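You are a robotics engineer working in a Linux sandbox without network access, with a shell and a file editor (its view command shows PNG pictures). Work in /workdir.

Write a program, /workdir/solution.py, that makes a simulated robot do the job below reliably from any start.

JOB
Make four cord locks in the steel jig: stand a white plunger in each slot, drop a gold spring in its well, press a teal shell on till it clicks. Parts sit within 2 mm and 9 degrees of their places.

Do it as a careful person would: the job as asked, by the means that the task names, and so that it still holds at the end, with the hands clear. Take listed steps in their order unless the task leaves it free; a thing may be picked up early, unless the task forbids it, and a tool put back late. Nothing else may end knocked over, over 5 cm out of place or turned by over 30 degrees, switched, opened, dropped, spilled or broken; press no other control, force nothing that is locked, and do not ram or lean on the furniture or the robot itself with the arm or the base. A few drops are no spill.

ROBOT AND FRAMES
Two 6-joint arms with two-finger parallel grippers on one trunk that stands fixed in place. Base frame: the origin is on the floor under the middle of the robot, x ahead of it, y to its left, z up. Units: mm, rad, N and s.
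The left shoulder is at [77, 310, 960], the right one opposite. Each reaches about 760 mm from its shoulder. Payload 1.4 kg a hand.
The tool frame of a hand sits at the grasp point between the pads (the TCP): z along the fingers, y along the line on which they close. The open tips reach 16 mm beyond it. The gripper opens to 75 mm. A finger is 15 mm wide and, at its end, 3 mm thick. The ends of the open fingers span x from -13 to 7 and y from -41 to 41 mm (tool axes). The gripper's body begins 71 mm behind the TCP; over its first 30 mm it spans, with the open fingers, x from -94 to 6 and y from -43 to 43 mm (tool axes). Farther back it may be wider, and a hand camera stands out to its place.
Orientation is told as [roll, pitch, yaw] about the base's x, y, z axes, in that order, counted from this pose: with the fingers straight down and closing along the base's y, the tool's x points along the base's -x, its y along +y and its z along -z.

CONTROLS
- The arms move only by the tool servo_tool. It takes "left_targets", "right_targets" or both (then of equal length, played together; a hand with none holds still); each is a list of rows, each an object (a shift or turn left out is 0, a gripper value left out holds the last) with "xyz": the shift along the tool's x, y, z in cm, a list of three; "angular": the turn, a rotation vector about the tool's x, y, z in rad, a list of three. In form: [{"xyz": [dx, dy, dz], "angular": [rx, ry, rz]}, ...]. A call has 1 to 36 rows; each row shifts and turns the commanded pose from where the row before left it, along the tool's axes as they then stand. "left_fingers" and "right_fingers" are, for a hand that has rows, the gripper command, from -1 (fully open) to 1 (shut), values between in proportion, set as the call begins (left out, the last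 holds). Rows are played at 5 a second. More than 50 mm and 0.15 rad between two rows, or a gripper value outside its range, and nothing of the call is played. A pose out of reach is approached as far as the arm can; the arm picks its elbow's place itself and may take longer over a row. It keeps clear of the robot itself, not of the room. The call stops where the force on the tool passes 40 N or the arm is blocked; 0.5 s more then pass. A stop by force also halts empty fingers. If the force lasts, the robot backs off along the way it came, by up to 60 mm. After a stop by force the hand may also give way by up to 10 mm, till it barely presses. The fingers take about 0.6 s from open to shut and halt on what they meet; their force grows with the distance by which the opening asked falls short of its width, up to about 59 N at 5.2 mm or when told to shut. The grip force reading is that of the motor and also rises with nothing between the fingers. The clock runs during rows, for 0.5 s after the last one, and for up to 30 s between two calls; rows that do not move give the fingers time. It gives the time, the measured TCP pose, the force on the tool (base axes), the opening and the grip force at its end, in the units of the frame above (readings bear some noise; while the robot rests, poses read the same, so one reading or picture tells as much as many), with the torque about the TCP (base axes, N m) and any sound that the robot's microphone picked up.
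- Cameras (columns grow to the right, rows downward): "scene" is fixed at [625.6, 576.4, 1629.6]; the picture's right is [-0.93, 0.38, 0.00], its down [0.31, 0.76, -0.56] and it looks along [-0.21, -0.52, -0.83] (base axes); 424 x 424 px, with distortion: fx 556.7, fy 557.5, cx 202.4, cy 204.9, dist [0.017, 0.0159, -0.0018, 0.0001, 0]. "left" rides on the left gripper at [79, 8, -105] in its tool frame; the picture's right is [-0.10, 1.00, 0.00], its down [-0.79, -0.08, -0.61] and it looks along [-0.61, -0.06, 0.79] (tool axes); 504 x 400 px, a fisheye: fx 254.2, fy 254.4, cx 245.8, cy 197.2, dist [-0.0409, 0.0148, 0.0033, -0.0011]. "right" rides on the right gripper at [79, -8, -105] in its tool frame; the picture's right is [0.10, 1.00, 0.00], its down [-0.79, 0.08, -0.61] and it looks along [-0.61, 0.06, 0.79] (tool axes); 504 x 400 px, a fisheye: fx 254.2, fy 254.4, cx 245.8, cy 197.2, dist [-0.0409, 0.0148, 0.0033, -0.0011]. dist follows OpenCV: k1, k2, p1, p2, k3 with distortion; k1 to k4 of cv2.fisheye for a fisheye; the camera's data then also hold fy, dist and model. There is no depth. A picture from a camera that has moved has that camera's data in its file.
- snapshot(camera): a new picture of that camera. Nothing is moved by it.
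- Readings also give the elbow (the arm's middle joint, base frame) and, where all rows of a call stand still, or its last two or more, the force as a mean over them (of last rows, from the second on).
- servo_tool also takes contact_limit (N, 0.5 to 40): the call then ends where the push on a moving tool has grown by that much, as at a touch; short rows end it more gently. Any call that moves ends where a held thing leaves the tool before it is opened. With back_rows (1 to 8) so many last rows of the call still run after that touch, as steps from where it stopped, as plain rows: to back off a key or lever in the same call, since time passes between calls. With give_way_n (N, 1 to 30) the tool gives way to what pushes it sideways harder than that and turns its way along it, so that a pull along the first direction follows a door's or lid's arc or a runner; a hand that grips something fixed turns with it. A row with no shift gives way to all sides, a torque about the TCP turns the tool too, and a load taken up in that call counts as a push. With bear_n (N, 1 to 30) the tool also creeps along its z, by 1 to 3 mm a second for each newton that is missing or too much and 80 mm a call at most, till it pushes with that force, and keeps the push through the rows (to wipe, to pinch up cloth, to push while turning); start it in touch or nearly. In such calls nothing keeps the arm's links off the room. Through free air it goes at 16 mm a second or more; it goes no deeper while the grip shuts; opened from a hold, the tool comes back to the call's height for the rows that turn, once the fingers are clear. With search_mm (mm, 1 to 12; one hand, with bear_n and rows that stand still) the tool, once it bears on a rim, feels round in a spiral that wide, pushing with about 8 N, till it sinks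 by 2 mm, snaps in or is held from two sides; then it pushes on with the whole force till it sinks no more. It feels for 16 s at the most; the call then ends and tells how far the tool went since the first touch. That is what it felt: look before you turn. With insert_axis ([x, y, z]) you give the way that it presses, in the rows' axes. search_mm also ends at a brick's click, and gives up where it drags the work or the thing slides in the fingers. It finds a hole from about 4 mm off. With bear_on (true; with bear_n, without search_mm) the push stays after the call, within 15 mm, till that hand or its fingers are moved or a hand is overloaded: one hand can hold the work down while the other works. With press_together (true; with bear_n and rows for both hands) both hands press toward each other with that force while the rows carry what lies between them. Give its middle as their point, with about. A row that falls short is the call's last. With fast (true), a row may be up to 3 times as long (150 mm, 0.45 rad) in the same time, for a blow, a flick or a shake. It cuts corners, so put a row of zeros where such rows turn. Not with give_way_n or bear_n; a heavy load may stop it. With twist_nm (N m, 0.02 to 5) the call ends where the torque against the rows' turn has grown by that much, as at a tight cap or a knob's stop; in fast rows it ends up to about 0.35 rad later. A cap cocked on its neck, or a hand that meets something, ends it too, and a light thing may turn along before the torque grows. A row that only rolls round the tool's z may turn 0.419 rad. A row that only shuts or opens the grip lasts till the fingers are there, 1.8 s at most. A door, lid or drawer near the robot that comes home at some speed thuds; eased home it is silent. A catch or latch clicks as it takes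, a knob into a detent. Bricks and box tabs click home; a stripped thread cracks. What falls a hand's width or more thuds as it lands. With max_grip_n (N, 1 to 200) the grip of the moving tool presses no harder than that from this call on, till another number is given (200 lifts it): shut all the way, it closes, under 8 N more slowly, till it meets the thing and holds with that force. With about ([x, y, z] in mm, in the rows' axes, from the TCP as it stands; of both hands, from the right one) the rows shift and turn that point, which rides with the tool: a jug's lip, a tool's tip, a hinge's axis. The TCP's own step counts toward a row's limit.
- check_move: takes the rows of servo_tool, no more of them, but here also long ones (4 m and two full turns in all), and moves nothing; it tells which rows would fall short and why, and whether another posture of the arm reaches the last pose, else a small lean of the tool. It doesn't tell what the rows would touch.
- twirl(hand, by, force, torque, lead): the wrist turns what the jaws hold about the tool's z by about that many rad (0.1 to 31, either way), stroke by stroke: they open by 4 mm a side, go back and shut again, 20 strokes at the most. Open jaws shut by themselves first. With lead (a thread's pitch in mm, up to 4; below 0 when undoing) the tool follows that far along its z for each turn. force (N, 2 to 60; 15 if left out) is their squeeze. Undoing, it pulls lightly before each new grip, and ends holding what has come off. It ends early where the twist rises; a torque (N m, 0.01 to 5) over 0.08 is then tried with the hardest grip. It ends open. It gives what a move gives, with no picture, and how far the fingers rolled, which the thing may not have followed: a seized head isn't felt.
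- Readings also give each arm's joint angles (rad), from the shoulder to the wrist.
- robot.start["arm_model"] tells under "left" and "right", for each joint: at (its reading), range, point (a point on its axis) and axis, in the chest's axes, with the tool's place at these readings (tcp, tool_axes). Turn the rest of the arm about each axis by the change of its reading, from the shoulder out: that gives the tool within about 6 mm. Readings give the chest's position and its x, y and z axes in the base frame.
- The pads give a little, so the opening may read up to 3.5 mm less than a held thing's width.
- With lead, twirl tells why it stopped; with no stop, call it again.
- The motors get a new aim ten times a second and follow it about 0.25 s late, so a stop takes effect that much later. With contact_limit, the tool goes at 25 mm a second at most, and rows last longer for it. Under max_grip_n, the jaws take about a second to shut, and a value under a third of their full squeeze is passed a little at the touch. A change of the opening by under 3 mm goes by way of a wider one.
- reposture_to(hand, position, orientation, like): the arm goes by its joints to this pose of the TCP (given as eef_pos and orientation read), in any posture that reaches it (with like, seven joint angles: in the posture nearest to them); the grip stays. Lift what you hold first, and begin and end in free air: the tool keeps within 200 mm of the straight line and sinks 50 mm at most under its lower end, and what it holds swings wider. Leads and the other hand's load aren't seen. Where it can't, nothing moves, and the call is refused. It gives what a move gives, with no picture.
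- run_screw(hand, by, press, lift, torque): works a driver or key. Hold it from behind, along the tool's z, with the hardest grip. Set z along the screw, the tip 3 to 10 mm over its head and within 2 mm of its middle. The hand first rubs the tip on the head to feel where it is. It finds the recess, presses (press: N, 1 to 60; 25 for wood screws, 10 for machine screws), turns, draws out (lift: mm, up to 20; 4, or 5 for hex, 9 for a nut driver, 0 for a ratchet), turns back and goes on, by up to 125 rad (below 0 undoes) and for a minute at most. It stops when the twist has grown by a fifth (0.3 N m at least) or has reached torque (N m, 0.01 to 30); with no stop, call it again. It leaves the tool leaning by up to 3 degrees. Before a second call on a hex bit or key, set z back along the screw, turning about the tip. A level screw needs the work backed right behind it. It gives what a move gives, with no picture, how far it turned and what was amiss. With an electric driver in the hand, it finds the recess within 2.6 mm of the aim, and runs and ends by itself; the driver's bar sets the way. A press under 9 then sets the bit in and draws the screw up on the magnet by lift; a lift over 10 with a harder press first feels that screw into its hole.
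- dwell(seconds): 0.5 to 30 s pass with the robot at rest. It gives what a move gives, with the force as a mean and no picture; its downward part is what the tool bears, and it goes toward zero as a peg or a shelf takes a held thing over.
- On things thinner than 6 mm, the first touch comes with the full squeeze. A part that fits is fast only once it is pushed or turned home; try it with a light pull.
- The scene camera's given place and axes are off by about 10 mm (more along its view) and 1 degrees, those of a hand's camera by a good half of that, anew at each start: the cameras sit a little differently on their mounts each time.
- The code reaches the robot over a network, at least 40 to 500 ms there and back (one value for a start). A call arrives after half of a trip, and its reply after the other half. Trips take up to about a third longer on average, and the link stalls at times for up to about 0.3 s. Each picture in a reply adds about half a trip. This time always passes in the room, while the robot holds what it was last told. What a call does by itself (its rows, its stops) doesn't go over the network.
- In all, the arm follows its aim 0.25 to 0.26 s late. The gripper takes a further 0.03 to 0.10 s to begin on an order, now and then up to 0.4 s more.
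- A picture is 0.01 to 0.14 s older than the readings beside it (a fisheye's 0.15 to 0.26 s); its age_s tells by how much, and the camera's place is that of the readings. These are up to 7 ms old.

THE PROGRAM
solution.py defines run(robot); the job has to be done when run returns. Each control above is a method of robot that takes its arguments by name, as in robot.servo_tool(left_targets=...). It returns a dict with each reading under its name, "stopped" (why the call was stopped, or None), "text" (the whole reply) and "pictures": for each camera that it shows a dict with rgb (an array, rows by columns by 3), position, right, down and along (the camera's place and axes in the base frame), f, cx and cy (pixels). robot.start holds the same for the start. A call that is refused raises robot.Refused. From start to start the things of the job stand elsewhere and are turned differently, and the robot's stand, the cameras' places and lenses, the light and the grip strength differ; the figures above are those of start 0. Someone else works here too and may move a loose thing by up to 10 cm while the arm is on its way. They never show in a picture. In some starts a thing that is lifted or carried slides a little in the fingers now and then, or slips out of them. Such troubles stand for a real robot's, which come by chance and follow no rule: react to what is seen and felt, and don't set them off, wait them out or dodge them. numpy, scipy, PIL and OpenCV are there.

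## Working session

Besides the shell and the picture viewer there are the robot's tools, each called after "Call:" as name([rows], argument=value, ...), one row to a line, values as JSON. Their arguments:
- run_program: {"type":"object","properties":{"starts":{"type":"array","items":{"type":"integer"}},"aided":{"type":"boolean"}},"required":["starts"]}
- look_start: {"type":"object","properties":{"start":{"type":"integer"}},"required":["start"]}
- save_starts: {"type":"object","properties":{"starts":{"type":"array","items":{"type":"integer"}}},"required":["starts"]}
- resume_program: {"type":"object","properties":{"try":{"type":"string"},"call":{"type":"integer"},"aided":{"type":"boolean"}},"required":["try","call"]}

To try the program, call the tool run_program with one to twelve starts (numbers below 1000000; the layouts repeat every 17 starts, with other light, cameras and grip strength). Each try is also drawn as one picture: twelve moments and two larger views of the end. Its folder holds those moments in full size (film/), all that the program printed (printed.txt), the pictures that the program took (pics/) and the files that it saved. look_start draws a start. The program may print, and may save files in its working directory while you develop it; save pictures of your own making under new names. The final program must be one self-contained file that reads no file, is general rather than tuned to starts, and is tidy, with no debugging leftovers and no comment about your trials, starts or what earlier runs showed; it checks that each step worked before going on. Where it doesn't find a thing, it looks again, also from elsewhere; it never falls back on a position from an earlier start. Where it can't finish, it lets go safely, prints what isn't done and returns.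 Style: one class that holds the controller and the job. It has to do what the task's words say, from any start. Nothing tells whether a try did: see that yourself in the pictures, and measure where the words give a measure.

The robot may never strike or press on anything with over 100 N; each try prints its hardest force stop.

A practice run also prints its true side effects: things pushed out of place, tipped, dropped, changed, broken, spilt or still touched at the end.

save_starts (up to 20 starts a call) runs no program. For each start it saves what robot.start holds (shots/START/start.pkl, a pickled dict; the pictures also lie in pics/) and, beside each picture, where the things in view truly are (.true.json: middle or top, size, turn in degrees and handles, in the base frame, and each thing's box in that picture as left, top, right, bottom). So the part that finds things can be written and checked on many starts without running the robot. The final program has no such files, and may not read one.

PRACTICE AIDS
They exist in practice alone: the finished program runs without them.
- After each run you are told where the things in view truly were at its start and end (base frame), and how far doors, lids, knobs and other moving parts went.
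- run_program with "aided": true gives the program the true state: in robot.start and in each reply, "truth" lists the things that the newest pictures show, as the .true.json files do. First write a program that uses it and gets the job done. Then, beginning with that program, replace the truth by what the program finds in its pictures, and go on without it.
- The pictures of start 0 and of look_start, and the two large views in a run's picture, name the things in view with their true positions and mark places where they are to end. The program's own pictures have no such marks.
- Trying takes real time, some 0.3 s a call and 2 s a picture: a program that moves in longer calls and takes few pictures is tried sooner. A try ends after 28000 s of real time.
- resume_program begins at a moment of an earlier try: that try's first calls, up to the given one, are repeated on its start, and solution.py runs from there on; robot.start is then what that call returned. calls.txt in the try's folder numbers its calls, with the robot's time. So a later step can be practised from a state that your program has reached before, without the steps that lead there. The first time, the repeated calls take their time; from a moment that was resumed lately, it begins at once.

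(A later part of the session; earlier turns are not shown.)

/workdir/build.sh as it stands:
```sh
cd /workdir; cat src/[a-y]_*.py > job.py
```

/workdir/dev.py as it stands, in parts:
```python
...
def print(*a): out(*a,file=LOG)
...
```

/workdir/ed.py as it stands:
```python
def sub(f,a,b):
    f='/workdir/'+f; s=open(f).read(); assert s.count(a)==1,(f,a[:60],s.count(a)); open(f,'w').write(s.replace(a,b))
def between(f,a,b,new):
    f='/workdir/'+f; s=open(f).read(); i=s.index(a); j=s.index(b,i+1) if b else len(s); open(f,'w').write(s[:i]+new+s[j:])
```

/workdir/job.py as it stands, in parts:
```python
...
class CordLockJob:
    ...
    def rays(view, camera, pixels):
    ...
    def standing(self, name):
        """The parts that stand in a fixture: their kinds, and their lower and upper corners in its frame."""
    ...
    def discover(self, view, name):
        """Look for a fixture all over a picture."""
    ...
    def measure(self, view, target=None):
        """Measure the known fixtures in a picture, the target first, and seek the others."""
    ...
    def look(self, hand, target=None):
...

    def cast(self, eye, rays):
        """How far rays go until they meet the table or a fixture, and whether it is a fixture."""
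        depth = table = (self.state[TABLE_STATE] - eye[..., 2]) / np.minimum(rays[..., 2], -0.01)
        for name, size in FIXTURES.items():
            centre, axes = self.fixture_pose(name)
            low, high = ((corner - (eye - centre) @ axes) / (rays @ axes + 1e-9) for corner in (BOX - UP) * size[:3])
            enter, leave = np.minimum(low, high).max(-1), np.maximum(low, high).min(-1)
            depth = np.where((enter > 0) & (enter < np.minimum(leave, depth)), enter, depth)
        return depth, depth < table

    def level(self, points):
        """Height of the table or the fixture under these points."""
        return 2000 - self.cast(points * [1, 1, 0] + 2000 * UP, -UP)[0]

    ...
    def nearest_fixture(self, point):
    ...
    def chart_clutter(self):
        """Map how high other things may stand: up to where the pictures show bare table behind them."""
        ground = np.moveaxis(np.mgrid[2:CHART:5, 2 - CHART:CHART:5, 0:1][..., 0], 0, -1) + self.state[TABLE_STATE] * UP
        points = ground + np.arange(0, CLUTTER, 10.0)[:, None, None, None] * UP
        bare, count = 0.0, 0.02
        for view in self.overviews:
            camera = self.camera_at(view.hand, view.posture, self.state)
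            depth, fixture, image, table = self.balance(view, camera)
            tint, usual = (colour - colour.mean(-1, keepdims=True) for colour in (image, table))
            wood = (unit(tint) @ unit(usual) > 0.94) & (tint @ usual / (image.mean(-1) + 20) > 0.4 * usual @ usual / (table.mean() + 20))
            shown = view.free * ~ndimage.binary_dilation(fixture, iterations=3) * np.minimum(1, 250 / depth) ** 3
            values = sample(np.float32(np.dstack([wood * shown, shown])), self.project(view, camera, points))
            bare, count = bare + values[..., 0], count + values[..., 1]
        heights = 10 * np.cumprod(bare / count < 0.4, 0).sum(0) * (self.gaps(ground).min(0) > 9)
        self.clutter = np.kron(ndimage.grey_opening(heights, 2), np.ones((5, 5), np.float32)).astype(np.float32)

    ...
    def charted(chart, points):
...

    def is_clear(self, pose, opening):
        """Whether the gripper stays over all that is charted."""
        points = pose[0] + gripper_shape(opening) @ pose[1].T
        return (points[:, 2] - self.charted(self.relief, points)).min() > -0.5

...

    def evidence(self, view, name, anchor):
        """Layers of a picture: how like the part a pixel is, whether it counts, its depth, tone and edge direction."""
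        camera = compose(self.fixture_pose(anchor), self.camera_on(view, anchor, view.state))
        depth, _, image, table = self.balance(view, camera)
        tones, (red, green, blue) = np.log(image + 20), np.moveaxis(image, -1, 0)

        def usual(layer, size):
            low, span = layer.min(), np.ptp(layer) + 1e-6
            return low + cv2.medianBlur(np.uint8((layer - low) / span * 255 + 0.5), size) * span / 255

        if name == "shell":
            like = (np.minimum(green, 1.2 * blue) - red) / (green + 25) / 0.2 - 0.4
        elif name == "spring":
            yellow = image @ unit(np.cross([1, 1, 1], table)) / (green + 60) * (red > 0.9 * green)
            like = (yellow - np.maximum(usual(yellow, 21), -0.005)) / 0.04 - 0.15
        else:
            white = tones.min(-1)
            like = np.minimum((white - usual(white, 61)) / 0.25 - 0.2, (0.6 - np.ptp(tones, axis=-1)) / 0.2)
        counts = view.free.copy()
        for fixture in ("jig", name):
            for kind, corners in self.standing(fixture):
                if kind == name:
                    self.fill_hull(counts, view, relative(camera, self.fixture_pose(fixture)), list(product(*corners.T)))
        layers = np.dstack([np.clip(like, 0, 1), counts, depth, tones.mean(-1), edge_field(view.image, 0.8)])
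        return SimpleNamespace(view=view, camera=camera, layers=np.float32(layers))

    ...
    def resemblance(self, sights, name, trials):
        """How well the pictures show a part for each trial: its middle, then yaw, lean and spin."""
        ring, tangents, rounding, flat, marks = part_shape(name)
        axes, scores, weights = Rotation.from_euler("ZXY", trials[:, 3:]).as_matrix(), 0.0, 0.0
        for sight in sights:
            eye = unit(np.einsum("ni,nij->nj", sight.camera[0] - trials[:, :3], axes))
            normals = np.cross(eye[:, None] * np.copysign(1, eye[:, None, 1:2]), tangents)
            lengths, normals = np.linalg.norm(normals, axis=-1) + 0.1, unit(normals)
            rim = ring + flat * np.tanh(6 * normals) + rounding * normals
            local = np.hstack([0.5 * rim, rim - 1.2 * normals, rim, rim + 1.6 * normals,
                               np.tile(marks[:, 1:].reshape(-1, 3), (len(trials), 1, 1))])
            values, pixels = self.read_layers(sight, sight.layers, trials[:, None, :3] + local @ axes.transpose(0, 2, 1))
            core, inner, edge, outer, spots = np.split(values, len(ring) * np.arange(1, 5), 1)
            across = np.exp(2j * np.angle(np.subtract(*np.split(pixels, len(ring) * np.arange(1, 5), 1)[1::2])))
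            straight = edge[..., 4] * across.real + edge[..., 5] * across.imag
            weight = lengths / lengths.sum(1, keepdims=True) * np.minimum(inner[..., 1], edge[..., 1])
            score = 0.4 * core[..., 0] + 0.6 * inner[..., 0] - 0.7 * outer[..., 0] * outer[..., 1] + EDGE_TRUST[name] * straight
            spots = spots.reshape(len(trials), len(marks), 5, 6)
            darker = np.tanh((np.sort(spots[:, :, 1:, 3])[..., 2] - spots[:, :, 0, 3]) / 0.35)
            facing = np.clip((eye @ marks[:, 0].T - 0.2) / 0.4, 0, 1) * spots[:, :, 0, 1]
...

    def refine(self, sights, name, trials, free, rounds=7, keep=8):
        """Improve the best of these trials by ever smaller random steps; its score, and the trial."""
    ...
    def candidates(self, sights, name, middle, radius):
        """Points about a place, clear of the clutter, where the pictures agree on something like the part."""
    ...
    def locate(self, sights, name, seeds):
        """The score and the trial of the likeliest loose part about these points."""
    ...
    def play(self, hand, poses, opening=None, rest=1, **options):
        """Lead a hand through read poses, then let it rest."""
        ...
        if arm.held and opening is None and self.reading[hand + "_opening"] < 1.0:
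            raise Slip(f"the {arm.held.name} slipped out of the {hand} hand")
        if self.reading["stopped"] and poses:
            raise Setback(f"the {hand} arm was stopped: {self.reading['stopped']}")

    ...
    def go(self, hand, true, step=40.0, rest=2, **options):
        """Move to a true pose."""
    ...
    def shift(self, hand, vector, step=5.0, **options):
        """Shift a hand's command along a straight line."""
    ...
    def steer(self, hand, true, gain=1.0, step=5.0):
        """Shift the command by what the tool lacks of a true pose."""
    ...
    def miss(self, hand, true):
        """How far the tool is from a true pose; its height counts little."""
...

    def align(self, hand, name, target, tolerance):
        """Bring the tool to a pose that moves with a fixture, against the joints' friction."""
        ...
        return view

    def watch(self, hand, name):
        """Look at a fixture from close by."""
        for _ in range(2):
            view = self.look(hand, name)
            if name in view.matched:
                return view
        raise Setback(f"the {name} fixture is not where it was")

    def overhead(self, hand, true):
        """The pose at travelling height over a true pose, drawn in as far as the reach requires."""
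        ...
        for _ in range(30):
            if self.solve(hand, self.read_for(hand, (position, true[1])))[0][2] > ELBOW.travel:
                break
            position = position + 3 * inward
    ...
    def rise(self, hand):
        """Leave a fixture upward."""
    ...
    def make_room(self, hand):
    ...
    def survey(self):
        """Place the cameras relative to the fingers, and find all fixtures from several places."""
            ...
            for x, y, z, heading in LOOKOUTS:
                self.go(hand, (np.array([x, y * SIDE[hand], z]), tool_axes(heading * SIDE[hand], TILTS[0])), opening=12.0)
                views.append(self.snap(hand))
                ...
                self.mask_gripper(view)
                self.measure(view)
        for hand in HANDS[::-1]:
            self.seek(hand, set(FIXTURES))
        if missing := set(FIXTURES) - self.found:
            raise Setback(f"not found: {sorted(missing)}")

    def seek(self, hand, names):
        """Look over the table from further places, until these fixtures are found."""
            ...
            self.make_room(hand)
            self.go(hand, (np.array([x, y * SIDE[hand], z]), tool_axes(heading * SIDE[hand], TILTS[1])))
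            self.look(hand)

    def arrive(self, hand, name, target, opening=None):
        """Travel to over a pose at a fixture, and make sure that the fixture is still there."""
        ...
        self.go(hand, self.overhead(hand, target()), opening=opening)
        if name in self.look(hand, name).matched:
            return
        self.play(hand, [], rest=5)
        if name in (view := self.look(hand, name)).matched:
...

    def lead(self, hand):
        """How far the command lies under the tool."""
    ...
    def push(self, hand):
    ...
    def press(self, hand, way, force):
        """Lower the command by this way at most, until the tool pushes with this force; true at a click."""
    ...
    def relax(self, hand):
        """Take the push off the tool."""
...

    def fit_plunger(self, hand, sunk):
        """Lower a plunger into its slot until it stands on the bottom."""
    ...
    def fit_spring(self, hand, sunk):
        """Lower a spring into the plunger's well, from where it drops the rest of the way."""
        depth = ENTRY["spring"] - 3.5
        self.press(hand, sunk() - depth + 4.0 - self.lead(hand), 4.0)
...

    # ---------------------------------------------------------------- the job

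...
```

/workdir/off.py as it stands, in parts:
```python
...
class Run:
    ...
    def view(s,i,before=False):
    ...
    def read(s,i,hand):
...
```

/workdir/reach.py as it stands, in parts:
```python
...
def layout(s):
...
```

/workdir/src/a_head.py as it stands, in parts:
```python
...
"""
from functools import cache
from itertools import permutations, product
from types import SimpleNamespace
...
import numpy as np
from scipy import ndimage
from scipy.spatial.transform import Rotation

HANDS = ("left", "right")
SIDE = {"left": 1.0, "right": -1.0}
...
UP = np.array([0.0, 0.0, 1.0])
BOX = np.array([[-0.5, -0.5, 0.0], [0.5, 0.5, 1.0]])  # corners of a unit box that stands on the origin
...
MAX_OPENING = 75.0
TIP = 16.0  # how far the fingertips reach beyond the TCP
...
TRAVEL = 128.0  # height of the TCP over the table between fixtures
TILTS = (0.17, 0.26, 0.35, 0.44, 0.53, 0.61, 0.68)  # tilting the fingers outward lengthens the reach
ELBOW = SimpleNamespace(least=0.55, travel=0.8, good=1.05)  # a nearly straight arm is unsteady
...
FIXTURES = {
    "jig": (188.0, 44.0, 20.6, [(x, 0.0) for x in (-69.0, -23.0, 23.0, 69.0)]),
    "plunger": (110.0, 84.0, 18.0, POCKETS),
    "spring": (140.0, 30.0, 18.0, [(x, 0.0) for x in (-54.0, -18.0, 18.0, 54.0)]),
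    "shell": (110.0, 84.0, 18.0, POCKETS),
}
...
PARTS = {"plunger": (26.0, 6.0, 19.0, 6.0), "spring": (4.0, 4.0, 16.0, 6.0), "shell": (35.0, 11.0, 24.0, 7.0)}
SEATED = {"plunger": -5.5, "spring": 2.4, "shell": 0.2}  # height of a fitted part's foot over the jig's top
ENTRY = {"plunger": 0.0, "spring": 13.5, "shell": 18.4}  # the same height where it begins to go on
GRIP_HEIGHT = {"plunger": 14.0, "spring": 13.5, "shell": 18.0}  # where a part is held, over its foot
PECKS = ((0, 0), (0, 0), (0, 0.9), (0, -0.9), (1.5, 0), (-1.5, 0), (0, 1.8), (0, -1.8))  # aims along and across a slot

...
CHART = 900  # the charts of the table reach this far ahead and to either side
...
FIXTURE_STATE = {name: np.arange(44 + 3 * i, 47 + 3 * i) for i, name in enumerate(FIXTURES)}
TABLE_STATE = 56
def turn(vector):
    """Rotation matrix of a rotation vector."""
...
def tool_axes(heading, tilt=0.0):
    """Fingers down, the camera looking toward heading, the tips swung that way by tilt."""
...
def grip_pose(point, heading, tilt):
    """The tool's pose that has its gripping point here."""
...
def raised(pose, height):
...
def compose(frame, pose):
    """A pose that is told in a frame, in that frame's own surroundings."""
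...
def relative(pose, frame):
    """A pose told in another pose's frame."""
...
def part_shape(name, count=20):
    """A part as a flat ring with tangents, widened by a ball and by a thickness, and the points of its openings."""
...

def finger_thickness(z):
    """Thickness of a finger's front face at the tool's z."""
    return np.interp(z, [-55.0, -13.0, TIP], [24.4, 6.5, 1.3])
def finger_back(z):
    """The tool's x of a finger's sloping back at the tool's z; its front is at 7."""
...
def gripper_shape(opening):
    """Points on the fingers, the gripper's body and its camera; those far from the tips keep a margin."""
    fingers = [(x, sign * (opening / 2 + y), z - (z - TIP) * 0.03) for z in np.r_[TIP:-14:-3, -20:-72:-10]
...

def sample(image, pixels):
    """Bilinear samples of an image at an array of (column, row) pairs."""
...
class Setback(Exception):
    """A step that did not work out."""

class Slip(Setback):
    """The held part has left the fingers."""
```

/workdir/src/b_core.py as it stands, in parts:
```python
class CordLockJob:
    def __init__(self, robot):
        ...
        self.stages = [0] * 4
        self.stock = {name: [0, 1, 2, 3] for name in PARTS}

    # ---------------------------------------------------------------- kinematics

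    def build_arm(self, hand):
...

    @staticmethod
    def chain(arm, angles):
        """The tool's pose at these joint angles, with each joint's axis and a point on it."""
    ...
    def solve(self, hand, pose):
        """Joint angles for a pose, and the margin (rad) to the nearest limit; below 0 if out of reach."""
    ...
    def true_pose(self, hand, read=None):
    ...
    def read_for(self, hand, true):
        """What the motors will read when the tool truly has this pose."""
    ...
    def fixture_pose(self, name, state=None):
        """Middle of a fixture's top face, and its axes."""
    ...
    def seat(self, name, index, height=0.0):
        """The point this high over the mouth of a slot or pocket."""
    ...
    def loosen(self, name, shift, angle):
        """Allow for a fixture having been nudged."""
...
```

```bash
cd /workdir; cat errs.py; python3 errs.py '010_*' 2>&1 | tail -42 | cut -c1-220; python3 - <<'E'
import json
for s in range(17):
    T={}
    for c in ('scene','left','right'):
        for t in json.load(open(f'shots/{s}/pics/000_{c}.true.json'))['things']: T[t['name']]=t
    print(s,' '.join(f"{n[:9]}:{t['centre'][0]:.0f},{t['centre'][1]:.0f}" for n,t in sorted(T.items()) if n not in ('white plunger','gold spring','teal shell')))
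E
```

```text
import re,sys,glob,numpy as np
np.set_printoptions(suppress=True,precision=1,linewidth=200)
ALL={}
for f in sorted(sum([glob.glob(f'runs/{p}_*/dev.txt') or glob.glob(f'runs/{p}_*/printed.txt') for p in sys.argv[1:]],[])):
    for seg in open(f).read().split('PLAN')[1:]:
        E=[(int(m[1]),m[2],m[4],np.array(m[3].split(),float),np.array(m[5].split(),float),float(m[6])) for m in re.finditer(r'look (\d+) \w (\w+) .*foot \[(.*?)\] ERR (\w+) \[(.*?)\] true \[.*\] \S+ (\S+)',seg)]
        if len(E)<3: continue
        name=E[0][2]; start={'plunger':0,'spring':13.5,'shell':18.4}[name]; air=[e for e in E if e[1]!='jig' or e[3][2]>start+0.5]
        pre=[e for e in air if e[1]=='jig' and e[3][2]<start+6]
        if pre: ALL.setdefault(name,[]).append(pre[0][4])
        if any(np.abs(e[4]).max()>2.6 or e[5]>3 for e in air): print(f.split('/')[1],name,seg.split('namespace')[1][:42],' '.join(f'{e[0]}:{e[4]}t{e[5]:.0f}' for e in air[:4]))
for n,v in ALL.items(): print(n,len(v),'median',np.median(v,0),'sd',1.48*np.median(np.abs(v-np.median(v,0)),0))
0 finished :395,-70 narrow ye:368,663 plunger h:492,299 shell hol:503,-114 spring ho:560,126 steel jig:590,-129
1 finished :295,-120 ink pad:620,-200 lid:560,100 lidded bo:560,100 plunger h:304,218 shell hol:470,-150 spring ho:361,9 steel jig:415,40
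2 finished :295,-170 ink pad:620,-250 lid:560,50 lidded bo:560,50 plunger h:379,161 shell hol:437,-229 spring ho:328,15 steel jig:415,-10
3 finished :245,-120 ink pad:570,-200 lid:510,100 lidded bo:510,100 plunger h:295,251 shell hol:388,-135 spring ho:306,-68 steel jig:365,40
4 clear bag:597,408 finished :245,-120 lid:510,100 lidded bo:510,100 plunger h:370,258 shell hol:395,-64 spring ho:325,114 steel jig:248,255
5 finished :395,-120 lid:660,100 lidded bo:660,100 plunger h:380,214 shell hol:535,-156 spring ho:411,71 steel jig:494,48
6 finished :395,-170 lid:660,50 lidded bo:660,50 plunger h:472,196 shell hol:576,-218 spring ho:385,-7 steel jig:570,-79
7 plunger h:331,224 shell hol:358,-184 spring ho:274,59 steel jig:365,40
8 finished :345,-220 ink pad:670,-300 lid:610,0 lidded bo:610,0 plunger h:418,131 shell hol:497,-248 spring ho:340,-28 steel jig:465,-60
9 finished :245,-120 ink pad:570,-200 lid:510,100 lidded bo:510,100 plunger h:261,199 shell hol:352,-175 spring ho:282,50 steel jig:365,40
10 finished :245,-170 shell hol:332,-233 spring ho:274,-7 steel jig:365,-10
11 finished :395,-220 lid:660,0 narrow ye:368,513 plunger h:485,117 shell hol:570,-264 spring ho:426,-114 steel jig:515,-60
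12 finished :295,-70 ink pad:620,-150 lid:560,150 lidded bo:560,150 plunger h:335,283 shell hol:477,-123 spring ho:342,117 steel jig:415,90
13 clear bag:597,408 finished :245,-120 lid:510,100 lidded bo:510,100 plunger h:376,198 shell hol:354,-116 spring ho:252,54 steel jig:249,287
14 finished :445,-220 narrow ye:418,513 plunger h:507,91 shell hol:576,-277 spring ho:474,-111 steel jig:616,-130
15 finished :345,-20 lid:610,200 lidded bo:610,200 plunger h:442,315 shell hol:495,29 spring ho:347,135 steel jig:316,336
16 finished :395,-170 lid:660,50 narrow ye:368,563 plunger h:403,178 shell hol:518,-223 spring ho:395,9 steel jig:515,-10
```

```bash
cd /workdir; python3 errs.py 010 012 2>&1 | tail -42 | cut -c1-230; grep -h END runs/010_*/dev.txt
```

```text
010_start19 spring (hand='left', endwise=False, tilt=0.17, co 180:[-1.1 -0.1  0.3]t1 184:[-3.1  0.6 -2.3]t1 186:[-0.6  0.1  0.5]t0 191:[-2.2  0.2 -1.7]t0
010_start20 spring (hand='right', endwise=False, tilt=0.17, c 151:[-0.2 -1.4 -2.9]t0 155:[ 0.8 -1.3 -4.2]t0 157:[ 0.3 -0.9 -3.9]t0 166:[ 0.3 -1.2 -4.2]t0
010_start24 shell (hand='left', endwise=False, tilt=0.26, co 415:[-1.2 -0.2 -1.2]t2 419:[-2.8  0.8 -1.8]t1 421:[-2.1 -0.3 -1.7]t2 425:[-1.6 -0.  -2. ]t2
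010_start25 plunger (hand='left', endwise=False, tilt=0.35, co 32:[-0.4  1.2  0.1]t1 36:[-1.1 -0.2 -4.4]t0 38:[ 0.1  0.7 -4.6]t1 39:[ 0.2  1.7 -2.6]t1
010_start33 plunger (hand='right', endwise=False, tilt=0.35, c 68:[ 0.1  0.3 -0.4]t4 72:[ 0.1 -1.  -1.1]t3 74:[ 0.9 -0.5 -1.9]t3 83:[ 0.5 -0.3 -1.9]t4
010_start33 plunger (hand='left', endwise=False, tilt=0.26, co 124:[-0.3  1.  -0.5]t0 128:[ 0.8  1.4 -2.1]t1 130:[-1.6 -0.9 -4. ]t1 131:[ 0.4  0.8 -0.6]t1
010_start33 plunger (hand='left', endwise=False, tilt=0.17, co 168:[-0.2  0.8  0.3]t1 172:[ 0.4  1.  -0.6]t0 174:[2.2 4.5 2.5]t1 177:[-0.2  0.6  0. ]t1
plunger 53 median [ 0.   0.1 -0.6] sd [0.6 0.6 0.8]
spring 44 median [ 0.1 -0.3 -0.6] sd [0.4 0.5 0.7]
shell 26 median [-0.2 -0.4  0.2] sd [0.9 0.5 0.7]
END stages [3, 2, 2, 2] calls 389
END stages [3, 3, 3, 0] calls 393
END stages [0, 0, 0, 0] calls 49
END stages [3, 0, 3, 3] calls 441
END stages [3, 3, 3, 3] calls 569
END stages [2, 3, 3, 3] calls 475
END stages [3, 3, 3, 3] calls 538
END stages [3, 3, 3, 3] calls 547
END stages [2, 2, 2, 2] calls 395
END stages [0, 1, 0, 0] calls 104
END stages [2, 2, 2, 2] calls 323
END stages [3, 3, 3, 3] calls 604
```

```bash
cd /workdir; grep -h -o "op [0-9. ]* .*[a-z].*" runs/010_*/dev.txt | sed 's/^op [0-9. ]*//' | cut -c1-150 | sed 's/row [0-9]*/row N/' | sort | uniq -c | sort -rn | head; cp -r src src_bak1
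cat > e1.py <<'E'
from ed import *
f='src/a_head.py'
sub(f,'from functools import cache\n','from functools import cache, partial\n')
between(f,'TILTS = (','ELBOW =','''TILT = SimpleNamespace(least=-0.58, easy=0.17, most=0.93)  # beyond these ends the gripper meets the table
TILTS = (TILT.least, -0.35, -0.1, TILT.easy, 0.26, 0.35, 0.44, 0.53, 0.61, 0.68, 0.76, 0.84)  # tilting lengthens the reach
TRUNK = 180.0  # the gripper stays this far ahead of the robot's middle
''')
sub(f,'GRIP_HEIGHT = {','RELEASE = {"plunger": -5.5, "spring": 10.0, "shell": 0.2}  # and where it is let go\nGRIP_HEIGHT = {')
sub(f,'''
FLIPS =''','''LIKENESS = {"plunger": 1.2, "spring": 0.3, "shell": 0.8}  # the score from which pictures show a part
PATIENCE = 12  # steps that are spent on one part

FLIPS =''')
between(f,'def finger_thickness','def finger_thickness'[:0]+'    """Thickness','''def extent(name, axes):
    """How far a part with these axes reaches over its middle."""
    ring, _, rounding, flat, _ = part_shape(name)
    return (ring @ axes[2]).max() + abs(flat @ axes[2]) + rounding


def trial_pose(trial):
    """The pose of a trial, which holds a part's middle, then its yaw, lean and spin."""
    return trial[:3], Rotation.from_euler("ZXY", trial[3:]).as_matrix()


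def finger_thickness(z):
''')
between(f,'    """Points on the fingers, the','def sample','''    """Points on the fingers, the gripper's body and its camera."""
    fingers = [(x, sign * (opening / 2 + y), z) for z in np.r_[TIP:-14:-3, -20:-72:-10]
               for x in np.linspace(finger_back(z), 7, 7) for y in (0, finger_thickness(z) + 0.7) for sign in (-1, 1)]
    body = product(np.linspace(-98, 8, 8), np.linspace(-46, 46, 11), (-51, -71, -105))
    camera = [(x, y, z) for x, z in ((30, -105), (50, -105), (66, -92), (79, -92), (90, -105), (92, -118))
              for y in np.linspace(-24, 24, 7)]
    return np.array([*fingers, *body, *camera], float)


''')
between(f,'class Slip(','class CordLockJob','')
f='src/b_core.py'
s=open('/workdir/src/a_head.py').read()
open('/workdir/src/a_head.py','w').write(s)
E
python3 e1.py; grep -n "class \|def __init__" src/a_head.py src/b_core.py; tail -5 src/a_head.py
```

```text
     26 snap
      2 stopped in row N (left hand): the force on the tool passed its limit at 40 N (the readings are from after the stop); the commanded pose is now the mea
      1 stopped in row N (right hand): the held thing left the tool; the commanded pose is now the measured one 
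      1 stopped in row N (right hand): the force on the tool passed its limit at 40 N (the readings are from after the stop); the commanded pose is now the me
src/a_head.py:213:class Setback(Exception):
src/a_head.py:217:class Slip(Setback):
src/b_core.py:1:class CordLockJob:
src/b_core.py:2:    def __init__(self, robot):

class Slip(Setback):
    """The held part has left the fingers."""

Traceback (most recent call last):
  File "/workdir/e1.py", line 37, in <module>
    between(f,'class Slip(','class CordLockJob','')
    ~~~~~~~^^^^^^^^^^^^^^^^^^^^^^^^^^^^^^^^^^^^^^^^
  File "/workdir/ed.py", line 4, in between
    f='/workdir/'+f; s=open(f).read(); i=s.index(a); j=s.index(b,i+1) if b else len(s); open(f,'w').write(s[:i]+new+s[j:])
                                                       ~~~~~~~^^^^^^^
ValueError: substring not found
```

```bash
cd /workdir; cat > e2.py <<'E'
from ed import *
between('src/a_head.py','class Slip(',None,'')
f='src/b_core.py'
sub(f,'''        self.stock = {name: [0, 1, 2, 3] for name in PARTS}
''','''        self.stock = {name: [0, 1, 2, 3] for name in PARTS}
        self.stray = None  # about where a part is that is in no pocket, slot or hand
        self.setbacks, self.random = 0, np.random.default_rng(0)
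''')
f='src/e_z_loose.py'
between(f,'    def cast(','    def level(','''    def solids(self):
        """The fixtures and the parts that stand in them, each as a frame and two corners of a box."""
        return [(self.fixture_pose(name), corners) for name, size in FIXTURES.items()
                for corners in [(BOX - UP) * size[:3]] + [corners for _, corners in self.standing(name)]]

    def cast(self, eye, rays):
        """How far rays go until they meet the table or a known thing, and whether it is such a thing."""
        depth = table = (self.state[TABLE_STATE] - eye[..., 2]) / np.minimum(rays[..., 2], -0.01)
        for (centre, axes), corners in self.solids():
            low, high = ((corner - (eye - centre) @ axes) / (rays @ axes + 1e-9) for corner in corners)
            enter, leave = np.minimum(low, high).max(-1), np.maximum(low, high).min(-1)
            depth = np.where((enter > 0) & (enter < np.minimum(leave, depth)), enter, depth)
        return depth, depth < table

''')
sub(f,'Height of the table or the fixture under these points.','Height of the table or the known thing under these points.')
sub(f,'''        bare, count = 0.0, 0.02
''','''        gaps = self.gaps(ground).min(0)
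        bare, count = 0.02 * (gaps < 45), 0.02
''')
between(f,'        heights = 10 *','    @staticmethod\n    def charted','''        heights = ndimage.grey_opening(10 * np.cumprod(bare / count < 0.4, 0).sum(0) * (gaps > 9), 2)
        self.clutter = cv2.dilate(np.kron(heights, np.ones((5, 5))).astype(np.float32), np.ones((7, 7)))

    def chart_relief(self):
        """Map the heights of the table, the fixtures and the parts in them, one cell a millimetre."""
        self.relief = np.full_like(self.clutter, self.state[TABLE_STATE])
        for (centre, axes), corners in self.solids():
            cells = (centre + np.array(list(product(*corners.T))) @ axes.T)[:, 1::-1] + [CHART, 0]
            cv2.fillConvexPoly(self.relief, cv2.convexHull(np.int32(np.round(8 * cells))), centre[2] + corners[1, 2], shift=3)

''')
between(f,'    def is_clear(','    # ------','''    def overlap(self, pose, opening):
        """How far the gripper has to rise to clear the table, the fixtures and the parts in them."""
        points = pose[0] + gripper_shape(opening) @ pose[1].T
        return max(0.0, 0.4 + (self.charted(self.relief, points) - points[:, 2]).max())

    def free_spots(self):
        """Points among the fixtures where the table is bare."""
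        ground = np.mgrid[:CHART:10, -CHART:CHART:10, 0:1].reshape(3, -1).T + self.state[TABLE_STATE] * UP
        gaps = self.gaps(ground).min(0)
        near = ground[gaps < 30, :2]
        among = Delaunay(near).find_simplex(ground[:, :2]) >= 0
        return ground[among & (gaps > 28) & (gaps < 110) & (self.charted(cv2.dilate(self.clutter, np.ones((51, 51))), ground) == 0)]

''')
sub('src/a_head.py','from scipy import ndimage\n','from scipy import ndimage\nfrom scipy.spatial import Delaunay\n')
sub(f,'''    def evidence(self, view, name, anchor):
        """Layers of a picture: how like the part a pixel is, whether it counts, its depth, tone and edge direction."""
''','''    def evidence(self, view, name, place):
        """Layers of a picture: how like the part a pixel is, whether it counts, its depth, tone and edge direction."""
        anchor = self.nearest_fixture(place)
''')
sub(f,'''        """How well the pictures show a part for each trial: its middle, then yaw, lean and spin."""
''','''        """How well the pictures show a part for each of these trials."""
''')
open('/workdir/'+f,'a').write('''    def settle(self, name, trial):
        """Correct a trial by what is known of how a part comes to rest."""
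        trial = trial.copy()
        if name == "spring":
            axis = trial_pose(trial)[1][:, 2]
            trial[3:] = np.arctan2(*(axis * np.sign(axis[2]))[1::-1]), 0.0, np.arccos(abs(axis[2]))
        square = np.round(trial[4:] / (np.pi / 2))
        rested = np.r_[trial[:4], square * np.pi / 2]
        if square[0] % 2:
            rested[5] = trial[5]
        rested[2] = self.level(trial[:3]) + extent(name, trial_pose(rested)[1])
        return rested if np.all(np.abs(rested - trial)[[2, 4, 5]] < [5.0, 0.45, 0.45]) else trial

    def homes(self, name, slots):
        """The empty pockets and slots for a part, each with the trial of a part that stands there."""
        places = [("jig", slot, SEATED[name]) for slot in slots]
        places += [(name, pocket, -PARTS[name][3]) for pocket in range(4) if pocket not in self.stock[name]]
        return [(fixture, index, self.standing_trial(name, fixture, index, foot)) for fixture, index, foot in places]

    def standing_trial(self, name, fixture, index, foot):
        return np.r_[self.seat(fixture, index, foot + PARTS[name][2] / 2), self.yaw(fixture), 0.0, 0.0]

''')
f='src/f_motion.py'
sub(f,'''            raise Slip(f"the {arm.held.name} slipped out of the {hand} hand")
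''','''            self.stray, arm.held = self.foot(hand), None
            raise Setback(f"a part slipped out of the {hand} hand")
''')
between(f,'    def align(','    def watch(','''    def align(self, hand, target, tolerance, observe):
        """Bring the tool to a pose that moves with what is observed, against the joints' friction."""
        for _ in range(3):
            for _ in range(6):
                if self.miss(hand, target()) > tolerance:
                    self.steer(hand, target(), gain=0.7)
            observe()
            if self.miss(hand, target()) < tolerance + 0.25:
                return
        if self.miss(hand, target()) > 3.0:
            raise Setback(f"the {hand} hand does not get to its place")

''')
sub(f,'''            view = self.look(hand, name)
            if name in view.matched:
                return view
''','''            if name in self.look(hand, name).matched:
                return
''')
sub(f,'''            if self.solve(hand, self.read_for(hand, (position, true[1])))[0][2] > ELBOW.travel:
''','''            angles, margin = self.solve(hand, self.read_for(hand, (position, true[1])))
            if angles[2] > ELBOW.travel and margin > -0.02:
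''')
E
python3 e2.py
cat > src/g_plan.py <<'E'
    # ---------------------------------------------------------------- planning

    def yaw(self, name):
        return self.state[FIXTURE_STATE[name]][2]

    def pose_of(self, part):
        """A part's middle and axes; one in a pocket goes with its holder."""
        if part.pocket is None:
            return trial_pose(part.trial)
        return trial_pose(self.standing_trial(part.name, part.name, part.pocket, -PARTS[part.name][3]))

    def strain(self, hand, pose, opening):
        """How awkward a true pose is; infinite where it is out of reach or a known thing is in the way."""
        points = pose[0] + gripper_shape(opening) @ pose[1].T
        if self.solve(hand, pose)[1] < -0.45 or points[:, 0].min() < TRUNK or self.overlap(pose, opening) > 1:
            return np.inf
        read = self.read_for(hand, pose)
        angles, margin = self.solve(hand, read)
        margin = min(margin, self.solve(hand, raised(read, 30.0))[1])
        if margin < 0:
            return np.inf
        cluttered = np.any(self.charted(self.clutter, points) > points[:, 2] - self.state[TABLE_STATE] + 1)
        return 2 * max(0.0, 0.1 - margin) + 2 * max(0.0, ELBOW.good - angles[2]) ** 2 + 0.02 * abs(angles[5]) + 10 * cluttered

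    def stance(self, name, hand, endwise, tilt, slot):
        """The cost and the heading, told from the jig's yaw, of the best way to hold a part in a slot."""
        point, opening = self.seat("jig", slot, RELEASE[name] + GRIP_HEIGHT[name]), PARTS[name][not endwise] + 9
        turns = np.arange(8) * np.pi / 4 if name == "spring" else np.array([0.0, np.pi]) + endwise * np.pi / 2
        return min((self.strain(hand, grip_pose(point, self.yaw("jig") + angle, tilt), opening), angle) for angle in turns)

    def grips(self, part):
        """The ways to take a part, across its thickness or by its ends, each with the tilt that stands it upright."""
        name, height, (centre, axes) = part.name, PARTS[part.name][2], self.pose_of(part)
        level, grips = centre[2] + extent(name, axes) - height + GRIP_HEIGHT[name], []
        for eighths, flip in product(range(8), (0.0, np.pi)) if name == "spring" else product(range(0, 8, 2), [0.0]):
            _, closing, head = (axes @ turn([flip, 0, 0]) @ turn(eighths * np.pi / 4 * UP)).T
            if abs(closing[2]) > 0.4 or flip and head[2] < -0.5:
                continue
            heading, endwise = np.arctan2(-closing[0], closing[1]), name != "spring" and eighths % 4 > 0
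            lean, span = np.arctan2(head @ turn(heading * UP)[:, 0], head[2]), PARTS[name][not endwise]
            for tilt, room in product(TILTS, ROOMS if part.pocket is None else ROOMS[:1]):
                pose = grip_pose(np.r_[(centre + (10 - height / 2) * head)[:2], level], heading, tilt)
                lift = self.overlap(pose, span + room)
                pose = raised(pose, lift)
                if lift > 0.5 and pose[0][2] + (gripper_shape(span) @ pose[1][2]).min() > centre[2] - 1.2:
                    continue
                cost = 2 * (tilt - TILT.easy) ** 2 + 0.3 * endwise + 0.1 * (ROOMS[0] - room)
                grips += [SimpleNamespace(
                    hand=hand, endwise=endwise, tilt=tilt, upright=tilt + lean, span=span, opening=span + room, low=lift > 0.5,
                    hold=relative((centre, axes), pose), pose=relative(pose, (centre, axes)),
                    cost=cost + self.strain(hand, pose, span + room) + self.random.uniform(0, 0.3 * self.setbacks))
                    for hand in HANDS]
        return [grip for grip in grips if grip.cost < np.inf]

    def detour(self, name, grips, onward):
        """The cost, the grip and the tool's pose of a good way to set a part on the table, for gripping it anew.

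        The part is stood upright where that can be done; else it is laid so that the next grip can do so.
        """
        spots, best = self.free_spots(), (np.inf, None, None)
        ways = [(grip, np.clip(tilt, TILT.least, TILT.most)) for grip in grips for tilt in {grip.tilt, grip.upright}]
        for least, most in ((0.0, 0.1), (1.0, 2.1)):
            some, looked = [way for way in ways if least <= abs(way[0].upright - way[1]) < most], 0
            while some and len(spots) and looked < 3000:
                (grip, tilt), spot = some[self.random.integers(len(some))], self.random.choice(spots)
                heading, looked = self.random.uniform(-np.pi, np.pi), looked + 1
                offset, axes = compose((0.0, tool_axes(heading, tilt)), grip.hold)
                pose = spot + extent(name, axes) * UP - offset, tool_axes(heading, tilt)
                pose = raised(pose, min(5.0, self.overlap(pose, grip.opening)))
                cost = grip.cost + self.strain(grip.hand, pose, grip.opening)
                if cost >= best[0]:
                    continue
                if least:
                    erecting = grip_pose(spot + 7.5 * UP, heading + np.pi * (grip.upright < tilt), TILT.least)
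                    cost += min(self.strain(hand, erecting, grip.opening) for hand in HANDS)
                else:
                    trial = np.r_[spot + PARTS[name][2] / 2 * UP, heading + grip.endwise * np.pi / 2, 0.0, 0.0]
                    cost, looked = cost + onward(SimpleNamespace(name=name, pocket=None, trial=trial)), looked + 20
                best = min(best, (cost, grip, pose), key=lambda way: way[0])
            if best[1]:
                break
        return best

    def plan(self, parts, slots):
        """The part to take next and its grip; then its slot and the heading there, or else a pose on the table.

        Parts are paired with slots so that the remaining pairs stay feasible. A stray part comes first.
        """
        name, stance = parts[0].name, cache(partial(self.stance, parts[0].name))

        def direct(grips, slot):
            ways = [(grip, *stance(grip.hand, grip.endwise, grip.tilt, slot)) for grip in grips
                    if grip.tilt >= TILT.easy and abs(grip.upright - grip.tilt) < 0.01]
            return min(((grip.cost + cost, grip, angle) for grip, cost, angle in ways),
                       key=lambda way: way[0], default=(np.inf, None, None))

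        self.chart_relief()
        grips = [self.grips(part) for part in parts[:len(slots)]]
        ways = [{slot: direct(some, slot) for slot in slots} for some in grips]
        order = min(permutations(slots, len(ways)),
                    key=lambda order: sum(min(way[slot][0], 3.0) ** 2 for way, slot in zip(ways, order)))
        index = 0 if parts[0].pocket is None else np.argmax([way[slot][0] for way, slot in zip(ways, order)])
        cost, grip, angle = ways[index][slot := order[index]]
        if cost > REGRIP:
            other = self.detour(name, grips[index], lambda part: direct(self.grips(part), slot)[0])
            if other[0] + REGRIP < cost:
                return parts[index], other[1], None, other[2]
        if cost == np.inf:
            raise Setback(f"no way is found to bring a {name} to slot {slot + 1}")
        return parts[index], grip, slot, angle

E
python3 - <<'E'
import sys; sys.path.insert(0,'/workdir')
from ed import *
sub('src/a_head.py','PECKS = (','ROOMS = (11.0, 5.0)  # by how much the fingers open wider than a part: as a rule, and where space is tight\nREGRIP = 1.5  # the cost of setting a part down and gripping it anew\nPECKS = (')
f='src/h_steps.py'
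sub(f,'''                self.measure(view)
        for hand in HANDS[::-1]:''','''                self.overviews.append(self.measure(view))
        for hand in HANDS[::-1]:''')
sub(f,'''            raise Setback(f"not found: {sorted(missing)}")
''','''            raise Setback(f"fixtures not found: {', '.join(sorted(missing))}")
        self.chart_clutter()
''')
sub(f,'''TILTS[0])), opening=12.0)''','''TILT.easy)), opening=12.0)''')
sub(f,'''tool_axes(heading * SIDE[hand], TILTS[1])))
            self.look(hand)''','''tool_axes(heading * SIDE[hand], 0.26)))
            self.overviews.append(self.look(hand))''')
between(f,'    def arrive(','    def lead(','''    def travel(self, hand, true, opening=None):
        """Bring a hand over a pose, with the other one out of the way."""
        self.make_room(hand)
        self.rise(hand)
        self.go(hand, self.overhead(hand, true), opening=opening)

    def arrive(self, hand, name, target, opening=None):
        """Travel to over a pose at a fixture; find the fixture anew if it is not there any more."""
        for _ in range(2):
            self.travel(hand, target(), opening)
            if name in self.look(hand, name).matched:
                return
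            self.play(hand, [], rest=5)
            if name in (view := self.look(hand, name)).matched:
                return
            self.found.discard(name)
            if not self.discover(view, name):
                self.seek(hand, {name})
            self.found.add(name)
        raise Setback(f"the {name} fixture is not where it was")

    def follow(self, hand, part):
        """Look at a loose part, and correct its place and yaw."""
        sight = self.evidence(self.look(hand), part.name, part.trial[:3])
        score, trial = self.refine([sight], part.name, part.trial[None], [3.0, 3.0, 0.0, 0.1, 0.0, 0.0])
        if score < 0.6 * LIKENESS[part.name]:
            raise Setback(f"the {part.name} is not where it was")
        part.trial = trial

    def pick(self, part, grip):
        """Take a part out of its pocket, or from where it has come to rest."""
        hand, name, loose = grip.hand, part.name, part.pocket is None
        observe = partial(self.look, hand) if loose else partial(self.watch, hand, name)

        def target(over=0.0):
            return raised(compose(self.pose_of(part), grip.pose), over)

        if loose:
            self.travel(hand, target(), grip.opening)
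            self.follow(hand, part)
            self.go(hand, target(28.0))
            self.follow(hand, part)
        else:
            self.arrive(hand, name, target, grip.opening)
            self.go(hand, target(20.0))
            observe()
        self.steer(hand, target(11.0))
        self.steer(hand, target(3.0 * grip.low))
        self.align(hand, lambda: target(3.0 * grip.low), 0.7, observe)
        if grip.low:
            self.touch_down(hand)
        self.play(hand, [], opening=grip.span + 2.5)
        self.play(hand, [], opening=0.0, rest=3)
        self.loosen(name, 0.5, 0.005)
        observe()
        position, axes = self.true_pose(hand)
        self.stray, own = self.pose_of(part)
        if not loose:
            self.stock[name].remove(part.pocket)
        if not max(1.0, grip.span - 3.5) < self.reading[hand + "_opening"] < grip.span + 1.5:
            raise Setback(f"the fingers closed to {self.reading[hand + '_opening']} mm on a {name}")
        tilt = np.arctan2(-axes[2, 0], -axes[2, 2]) + grip.upright - grip.tilt
        upright = tool_axes(0.0, tilt).T @ turn(grip.endwise * np.pi / 2 * UP)
        foot = axes.T @ (self.stray - position) * [1, 0, 1] - (PARTS[name][2] / 2 - 0.3) * upright[:, 2]
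        self.stray, self.arms[hand].held = None, SimpleNamespace(name=name, grip=grip, tilt=tilt, pose=(foot, upright))
        self.shift(hand, 15 * UP)
        self.loosen(name, 0.7, 0.007)
        self.look(hand, None if loose else name)

    def foot(self, hand):
        """Where the held part's foot is."""
        return compose(self.true_pose(hand), self.arms[hand].held.pose)[0]

    def let_go(self, hand):
        """Open the fingers a little, and draw them off upward."""
        if self.arms[hand].held:
            self.stray, self.arms[hand].held = self.foot(hand), None
        self.play(hand, [], opening=self.reading[hand + "_opening"] + 9, rest=3)
        self.shift(hand, 22 * UP)

    def set_down(self, hand, pose):
        """Set the held part on the table."""
        self.travel(hand, pose)
        self.look(hand)
        self.go(hand, raised(pose, 25.0))
        self.steer(hand, raised(pose, 6.0))
        self.touch_down(hand)
        self.let_go(hand)

    def fit_part(self, hand, slot, angle):
        """Bring the held part to a slot of the jig, and fit it there."""
        held = self.arms[hand].held
        name, start = held.name, ENTRY[held.name]

        def target(height, offset=(0.0, 0.0)):
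            axes = tool_axes(self.yaw("jig") + angle, held.tilt)
            return self.seat("jig", slot, height) + turn(self.yaw("jig") * UP) @ np.r_[offset, 0] - axes @ held.pose[0], axes

        def sunk():
            return self.foot(hand)[2] - self.seat("jig", slot)[2]

        self.arrive(hand, "jig", lambda: target(start))
        self.go(hand, target(start + 20))
        self.watch(hand, "jig")
        self.steer(hand, target(start + 10))
        for offset in PECKS:
            self.steer(hand, target(start + 3, offset))
            self.align(hand, partial(target, start + 3, offset), 0.45, partial(self.watch, hand, "jig"))
            done = getattr(self, "fit_" + name)(hand, sunk)
            self.loosen("jig", 0.2, 0.002)
            if done:
                break
            self.shift(hand, (start + 7 - sunk() + self.lead(hand)) * UP)
            self.watch(hand, "jig")
        else:
            raise Setback(f"a {name} does not go in at slot {slot + 1}")
        self.let_go(hand)
        seated = self.standing_trial(name, "jig", slot, SEATED[name])
        sight = self.evidence(self.look(hand, "jig"), name, seated[:3])
        if self.refine([sight], name, seated[None], [0.8, 0.8, 0.4, 0.03, 0.08, 0.03])[0] < SEEN[name]:
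            raise Setback(f"no {name} is seen at slot {slot + 1}")
        self.stray = None
        self.stages[slot] += 1

    def tamp(self, slot):
        """With the fingertips, press home a shell that has fallen onto its plunger; true at a click."""
        self.chart_relief()
        ways = product(HANDS, (False, True), [tilt for tilt in TILTS if tilt >= TILT.easy])
        _, angle, hand, tilt = min((cost + tilt, angle, hand, tilt) for hand, endwise, tilt in ways
                                   for cost, angle in [self.stance("shell", hand, endwise, tilt, slot)])

        def target(over):
            axes = tool_axes(self.yaw("jig") + angle, tilt)
            return self.seat("jig", slot, PARTS["shell"][2] + over) - axes @ [6.0, 0.0, TIP], axes

        self.arrive(hand, "jig", partial(target, 0.0), opening=2.0)
        self.go(hand, target(25.0))
        self.watch(hand, "jig")
        self.steer(hand, target(8.0))
        self.align(hand, partial(target, 8.0), 0.6, partial(self.watch, hand, "jig"))
        clicked = self.press(hand, 26.0, 18.0)
        self.shift(hand, (10 + self.lead(hand)) * UP)
        self.loosen("jig", 0.5, 0.005)
        return clicked

''')
sub(f,'''    def fit_plunger(''','''    def touch_down(self, hand):
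        """Lower the tool until it, or what it holds, rests lightly on what lies under it."""
        self.press(hand, 18.0, 4.0)
        if self.push(hand) < 4.0 and self.lead(hand) < 6.0:
            raise Setback(f"the {hand} hand feels nothing under it")
        self.relax(hand)

    def fit_plunger(''')
sub(f,'depth = ENTRY["spring"] - 3.5','depth = RELEASE["spring"]')
sub('src/a_head.py','PATIENCE =','SEEN = {"plunger": -9, "spring": -9, "shell": -9}\nPATIENCE =')
between(f,'    # ---------------------------------------------------------------- the job',None,'''    # ---------------------------------------------------------------- stray parts

    def outlook(self, hand, place, side):
        """The cost and the pose for looking at a place, this far round from the arm's own direction."""
        heading = np.arctan2(*(place - self.arms[hand].upright[0])[1::-1]) + side
        over, ways = np.r_[place[:2], self.state[TABLE_STATE] + 100], []
        for back, tilt in product((15, 60, 110, -25), (TILT.easy, 0.35, 0.53)):
            pose = over - back * turn(heading * UP)[:, 0], tool_axes(heading, tilt)
            ways.append((self.strain(hand, pose, MAX_OPENING) + abs(back - 15) / 100 + tilt, pose))
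        return min(ways, key=lambda way: way[0])

    def inspect(self, name, slots, place, radius):
        """Look at a place from several sides; the score and the trial of the likeliest part there."""
        self.chart_relief()
        ways = {hand: [self.outlook(hand, place, side) for side in (-1.5, -0.5, 0.5, 1.5)] for hand in HANDS}
        hand, views = min(HANDS, key=lambda hand: sum(min(cost, 3.0) for cost, _ in ways[hand])), []
        for cost, pose in ways[hand]:
            if cost < 3.0:
                self.make_room(hand)
                self.rise(hand)
                self.go(hand, pose, opening=70.0)
                views.append(self.look(hand))
        if len(views) < 2:
            return 0.0, None
        sights = [self.evidence(view, name, place) for view in views]
        seeds = [trial[:3] for _, _, trial in self.homes(name, slots) if np.linalg.norm((trial[:3] - place)[:2]) < radius]
        return self.locate(sights, name, seeds + self.candidates(sights, name, place, radius))

    def find(self, name, slots):
        """The trial of the stray part; it is sought where it was last, then farther and farther from there."""
        ring = [self.stray + 150 * turn(sixth * np.pi / 3 * UP)[:, 0] for sixth in range(6)]
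        for place in [self.stray, *ring, *(self.fixture_pose(fixture)[0] for fixture in FIXTURES)]:
            score, trial = self.inspect(name, slots, place, 100.0)
            if score > 0.8 * LIKENESS[name] and np.linalg.norm((trial[:3] - place)[:2]) > 40:
                score, trial = self.inspect(name, slots, trial[:3], 20.0)
            if score > LIKENESS[name]:
                self.stray = trial[:3]
                return trial
        self.stray = None
        raise Setback(f"a {name} is lost")

    def adopt(self, name, slots, trial):
        """Book the stray part if it stands in a pocket or a slot."""
        for fixture, index, home in self.homes(name, slots):
            offset, axes = relative(trial_pose(trial), trial_pose(home))
            upright = abs(axes[2, 2]) > 0.9 if name == "spring" else axes[2, 2] > 0.9 and abs(axes[0, 0]) > 0.93
            if upright and np.linalg.norm(offset[:2]) < 3 + PARTS[name][1] / 4 and offset[2] < 5.5:
                if fixture != "jig":
                    self.stock[name].append(index)
                elif name != "shell" or self.tamp(index):
                    self.stages[index] += 1
                else:
                    return False
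                self.stray = None
                return True
        return False

    def free_hands(self):
        """After a setback, set aside what a hand still holds, and draw the hands off."""
        for hand, arm in self.arms.items():
            if arm.held:
                self.rise(hand)
                self.chart_relief()
                pose = self.detour(arm.held.name, [arm.held.grip], lambda part: 0.0)[2]
                if pose is None:
                    self.press(hand, TRAVEL + 20, 4.0)
                    self.let_go(hand)
                else:
                    self.set_down(hand, pose)
            elif self.true_pose(hand)[0][2] < self.state[TABLE_STATE] + TRAVEL / 2:
                self.let_go(hand)

    # ---------------------------------------------------------------- the job

    def advance(self, name, slots):
        """Fit one more part of a kind, or bring it a step nearer to that."""
        parts = [SimpleNamespace(name=name, pocket=pocket) for pocket in self.stock[name]]
        if self.stray is not None:
            trial = self.find(name, slots)
            if self.adopt(name, slots, trial):
                return
            parts.insert(0, SimpleNamespace(name=name, pocket=None, trial=self.settle(name, trial)))
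        part, grip, slot, goal = self.plan(parts, slots)
        self.pick(part, grip)
        if slot is None:
            self.set_down(grip.hand, goal)
        else:
            self.fit_part(grip.hand, slot, goal)

    def complete(self, stage, name):
        """Fit a part of this kind at every slot that is ready for it."""
        steps = 0
        while (slots := [slot for slot in range(4) if self.stages[slot] == stage]) and (
                self.stock[name] or self.stray is not None or any(arm.held for arm in self.arms.values())):
            try:
                if self.setbacks:
                    self.free_hands()
                self.advance(name, slots)
            except Setback as setback:
                print(f"Setback: {setback}.")
                self.setbacks += 1
            steps += 1
            if self.stages.count(stage) < len(slots):
                steps = self.setbacks = 0
            elif steps >= PATIENCE:
                self.free_hands()
                if self.stray is None and self.stock[name]:
                    self.stock[name].pop()
                self.stray, steps = None, 0

    def run(self):
        try:
            self.survey()
            for stage, name in enumerate(PARTS):
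                self.complete(stage, name)
        except (Setback, self.robot.Refused) as setback:
            print(f"Giving up: {setback}.")
        for step in (self.free_hands, *(partial(self.park, hand) for hand in HANDS)):
            with suppress(Setback, self.robot.Refused):
                step()
        for slot, stage in enumerate(self.stages):
            if stage < len(PARTS):
                print(f"Not done: slot {slot + 1} lacks its {', '.join(list(PARTS)[stage:])}.")
        if min(self.stages) == len(PARTS):
            print("All four cord locks are made.")


def run(robot):
    CordLockJob(robot).run()
''')
sub('src/a_head.py','from functools','from contextlib import suppress\nfrom functools')
E
sh build.sh; python3 -m pyflakes job.py; python3 -c "import job"; wc job.py
```

```text
 1477  9818 81685 job.py
python3.13: No module named pyflakes
```

```bash
cd /workdir; cat > t25.py <<'E'
from reach import *
def prep(s):
    J,T=layout(s); J.clutter=np.zeros((CHART,2*CHART),np.float32)
    for n,t in T.items():
        if n.startswith('finished') or n.startswith('lidded') or n.startswith('ink'):
            x,y=np.int32(t['centre'][:2]); r=25 if n[0]=='f' else 55; J.clutter[x-r:x+r,y+CHART-r:y+CHART+r]=40 if n[0]!='l' else 70
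    return J
def landed(J,name,g,pose):
    c,A=compose(pose,g.hold); e=Rotation.from_matrix(A).as_euler('ZXY'); return SimpleNamespace(name=name,pocket=None,trial=J.settle(name,np.r_[c,e]))
def chain(J,name,slots,stray=None):
    o=''
    for k in range(6):
        parts=([stray] if stray else [])+[SimpleNamespace(name=name,pocket=p) for p in J.stock[name]]
        try: part,g,sl,goal=J.plan(parts,slots)
        except Setback as e: return o+'X',None
        o+=f"{g.hand[0]}{'E' if g.endwise else ''}{np.degrees(g.tilt):.0f}"+('n' if g.opening-g.span<10 else '')
        if part.pocket is not None: J.stock[name].remove(part.pocket)
        if sl is not None:
            c=g.cost+J.stance(name,g.hand,g.endwise,g.tilt,sl)[0]
            return o+(f'({c:.1f})' if c>0.8 else ''),sl
        stray=landed(J,name,g,goal); o+='>'
    return o+'LOOP',None
if __name__=='__main__':
  import warnings; warnings.simplefilter('ignore')
  for s in map(int,sys.argv[1:]):
    J=prep(s); o=''; t0=time.time(); J.chart_relief(); n=len(J.free_spots())
    for k,name in enumerate(PARTS):
        slots=[0,1,2,3]; o+=' |'
        while slots:
            a,sl=chain(J,name,slots); o+=' '+a
            if sl is None: break
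            slots.remove(sl); J.stages[sl]+=1
    print(s,n,o,round(time.time()-t0),flush=True)
E
(python3 t25.py 0 1 2 3 4 5 6 7 8 > o_a.txt 2>&1 &) ; python3 t25.py 9 10 11 12 13 14 15 16 > o_b.txt 2>&1; sleep 20; cat o_a.txt o_b.txt
```

```text
0 372  | l10>rE20 l10>rE25 l10>rE25 lE48(1.3) | r48(1.0) l44 r44 r35 | rE30 rE25 rE20 rE20 83
9 158  | l10 l10 l10 r15 | l10 r10 r10 r10 | r15 r10 r10 r10 9
missing 10 plunger
10 77  | l10 l10 l10 r10 | l10 l10 r10 r10 | r10 r10 r10 r10 8
11 290  | rE30 rE25 l30 l25 | l20 r20 r15 r10 | r30 r25 r15 r10 7
12 192  | l10 l10 l10 l10 | l10 l10 l10 r10 | l25 r25 r15 r10 9
13 378  | l10 l10 l10 l10 | r39 l10 l10 l10 | l20 l20 l10 l10 6
14 372  | rE48(1.7) r48(1.0) rE35 r35 | r44 r35 r25 r15 | r44(0.8) r35 r25 r15 15
15 339  | l10 l10 l10 l10 | l10 l10 l10 l10 | l25 l20 l15 l10 7
16 210  | l25 r25 r25 l15 | l20 r20 l15 r15 | r35 r30 r20 r15 7
```

```bash
cd /workdir; sleep 45; cat o_a.txt
```

```text
0 372  | l10>rE20 l10>rE25 l10>rE25 lE48(1.3) | r48(1.0) l44 r44 r35 | rE30 rE25 rE20 rE20 83
1 234  | l10 l10 l10 l10 | l10 l10 r10 l10 | r25 r15 r10 r10 10
2 153  | l15 l10 l10 l10 | r10 l10 r10 l10 | r15 r10 r10 r10 9
3 252  | l10 l10 l10 l10 | l10 r10 r10 r10 | r15 r10 r10 r10 9
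4 228  | l10 l10 l10 l10 | l10 l10 l10 l10 | r15 l15 l10 l10 7
5 214  | l25 l15 l10 l10 | r20 l15 l10 l10 | rE30 l39 r30 r20 8
```

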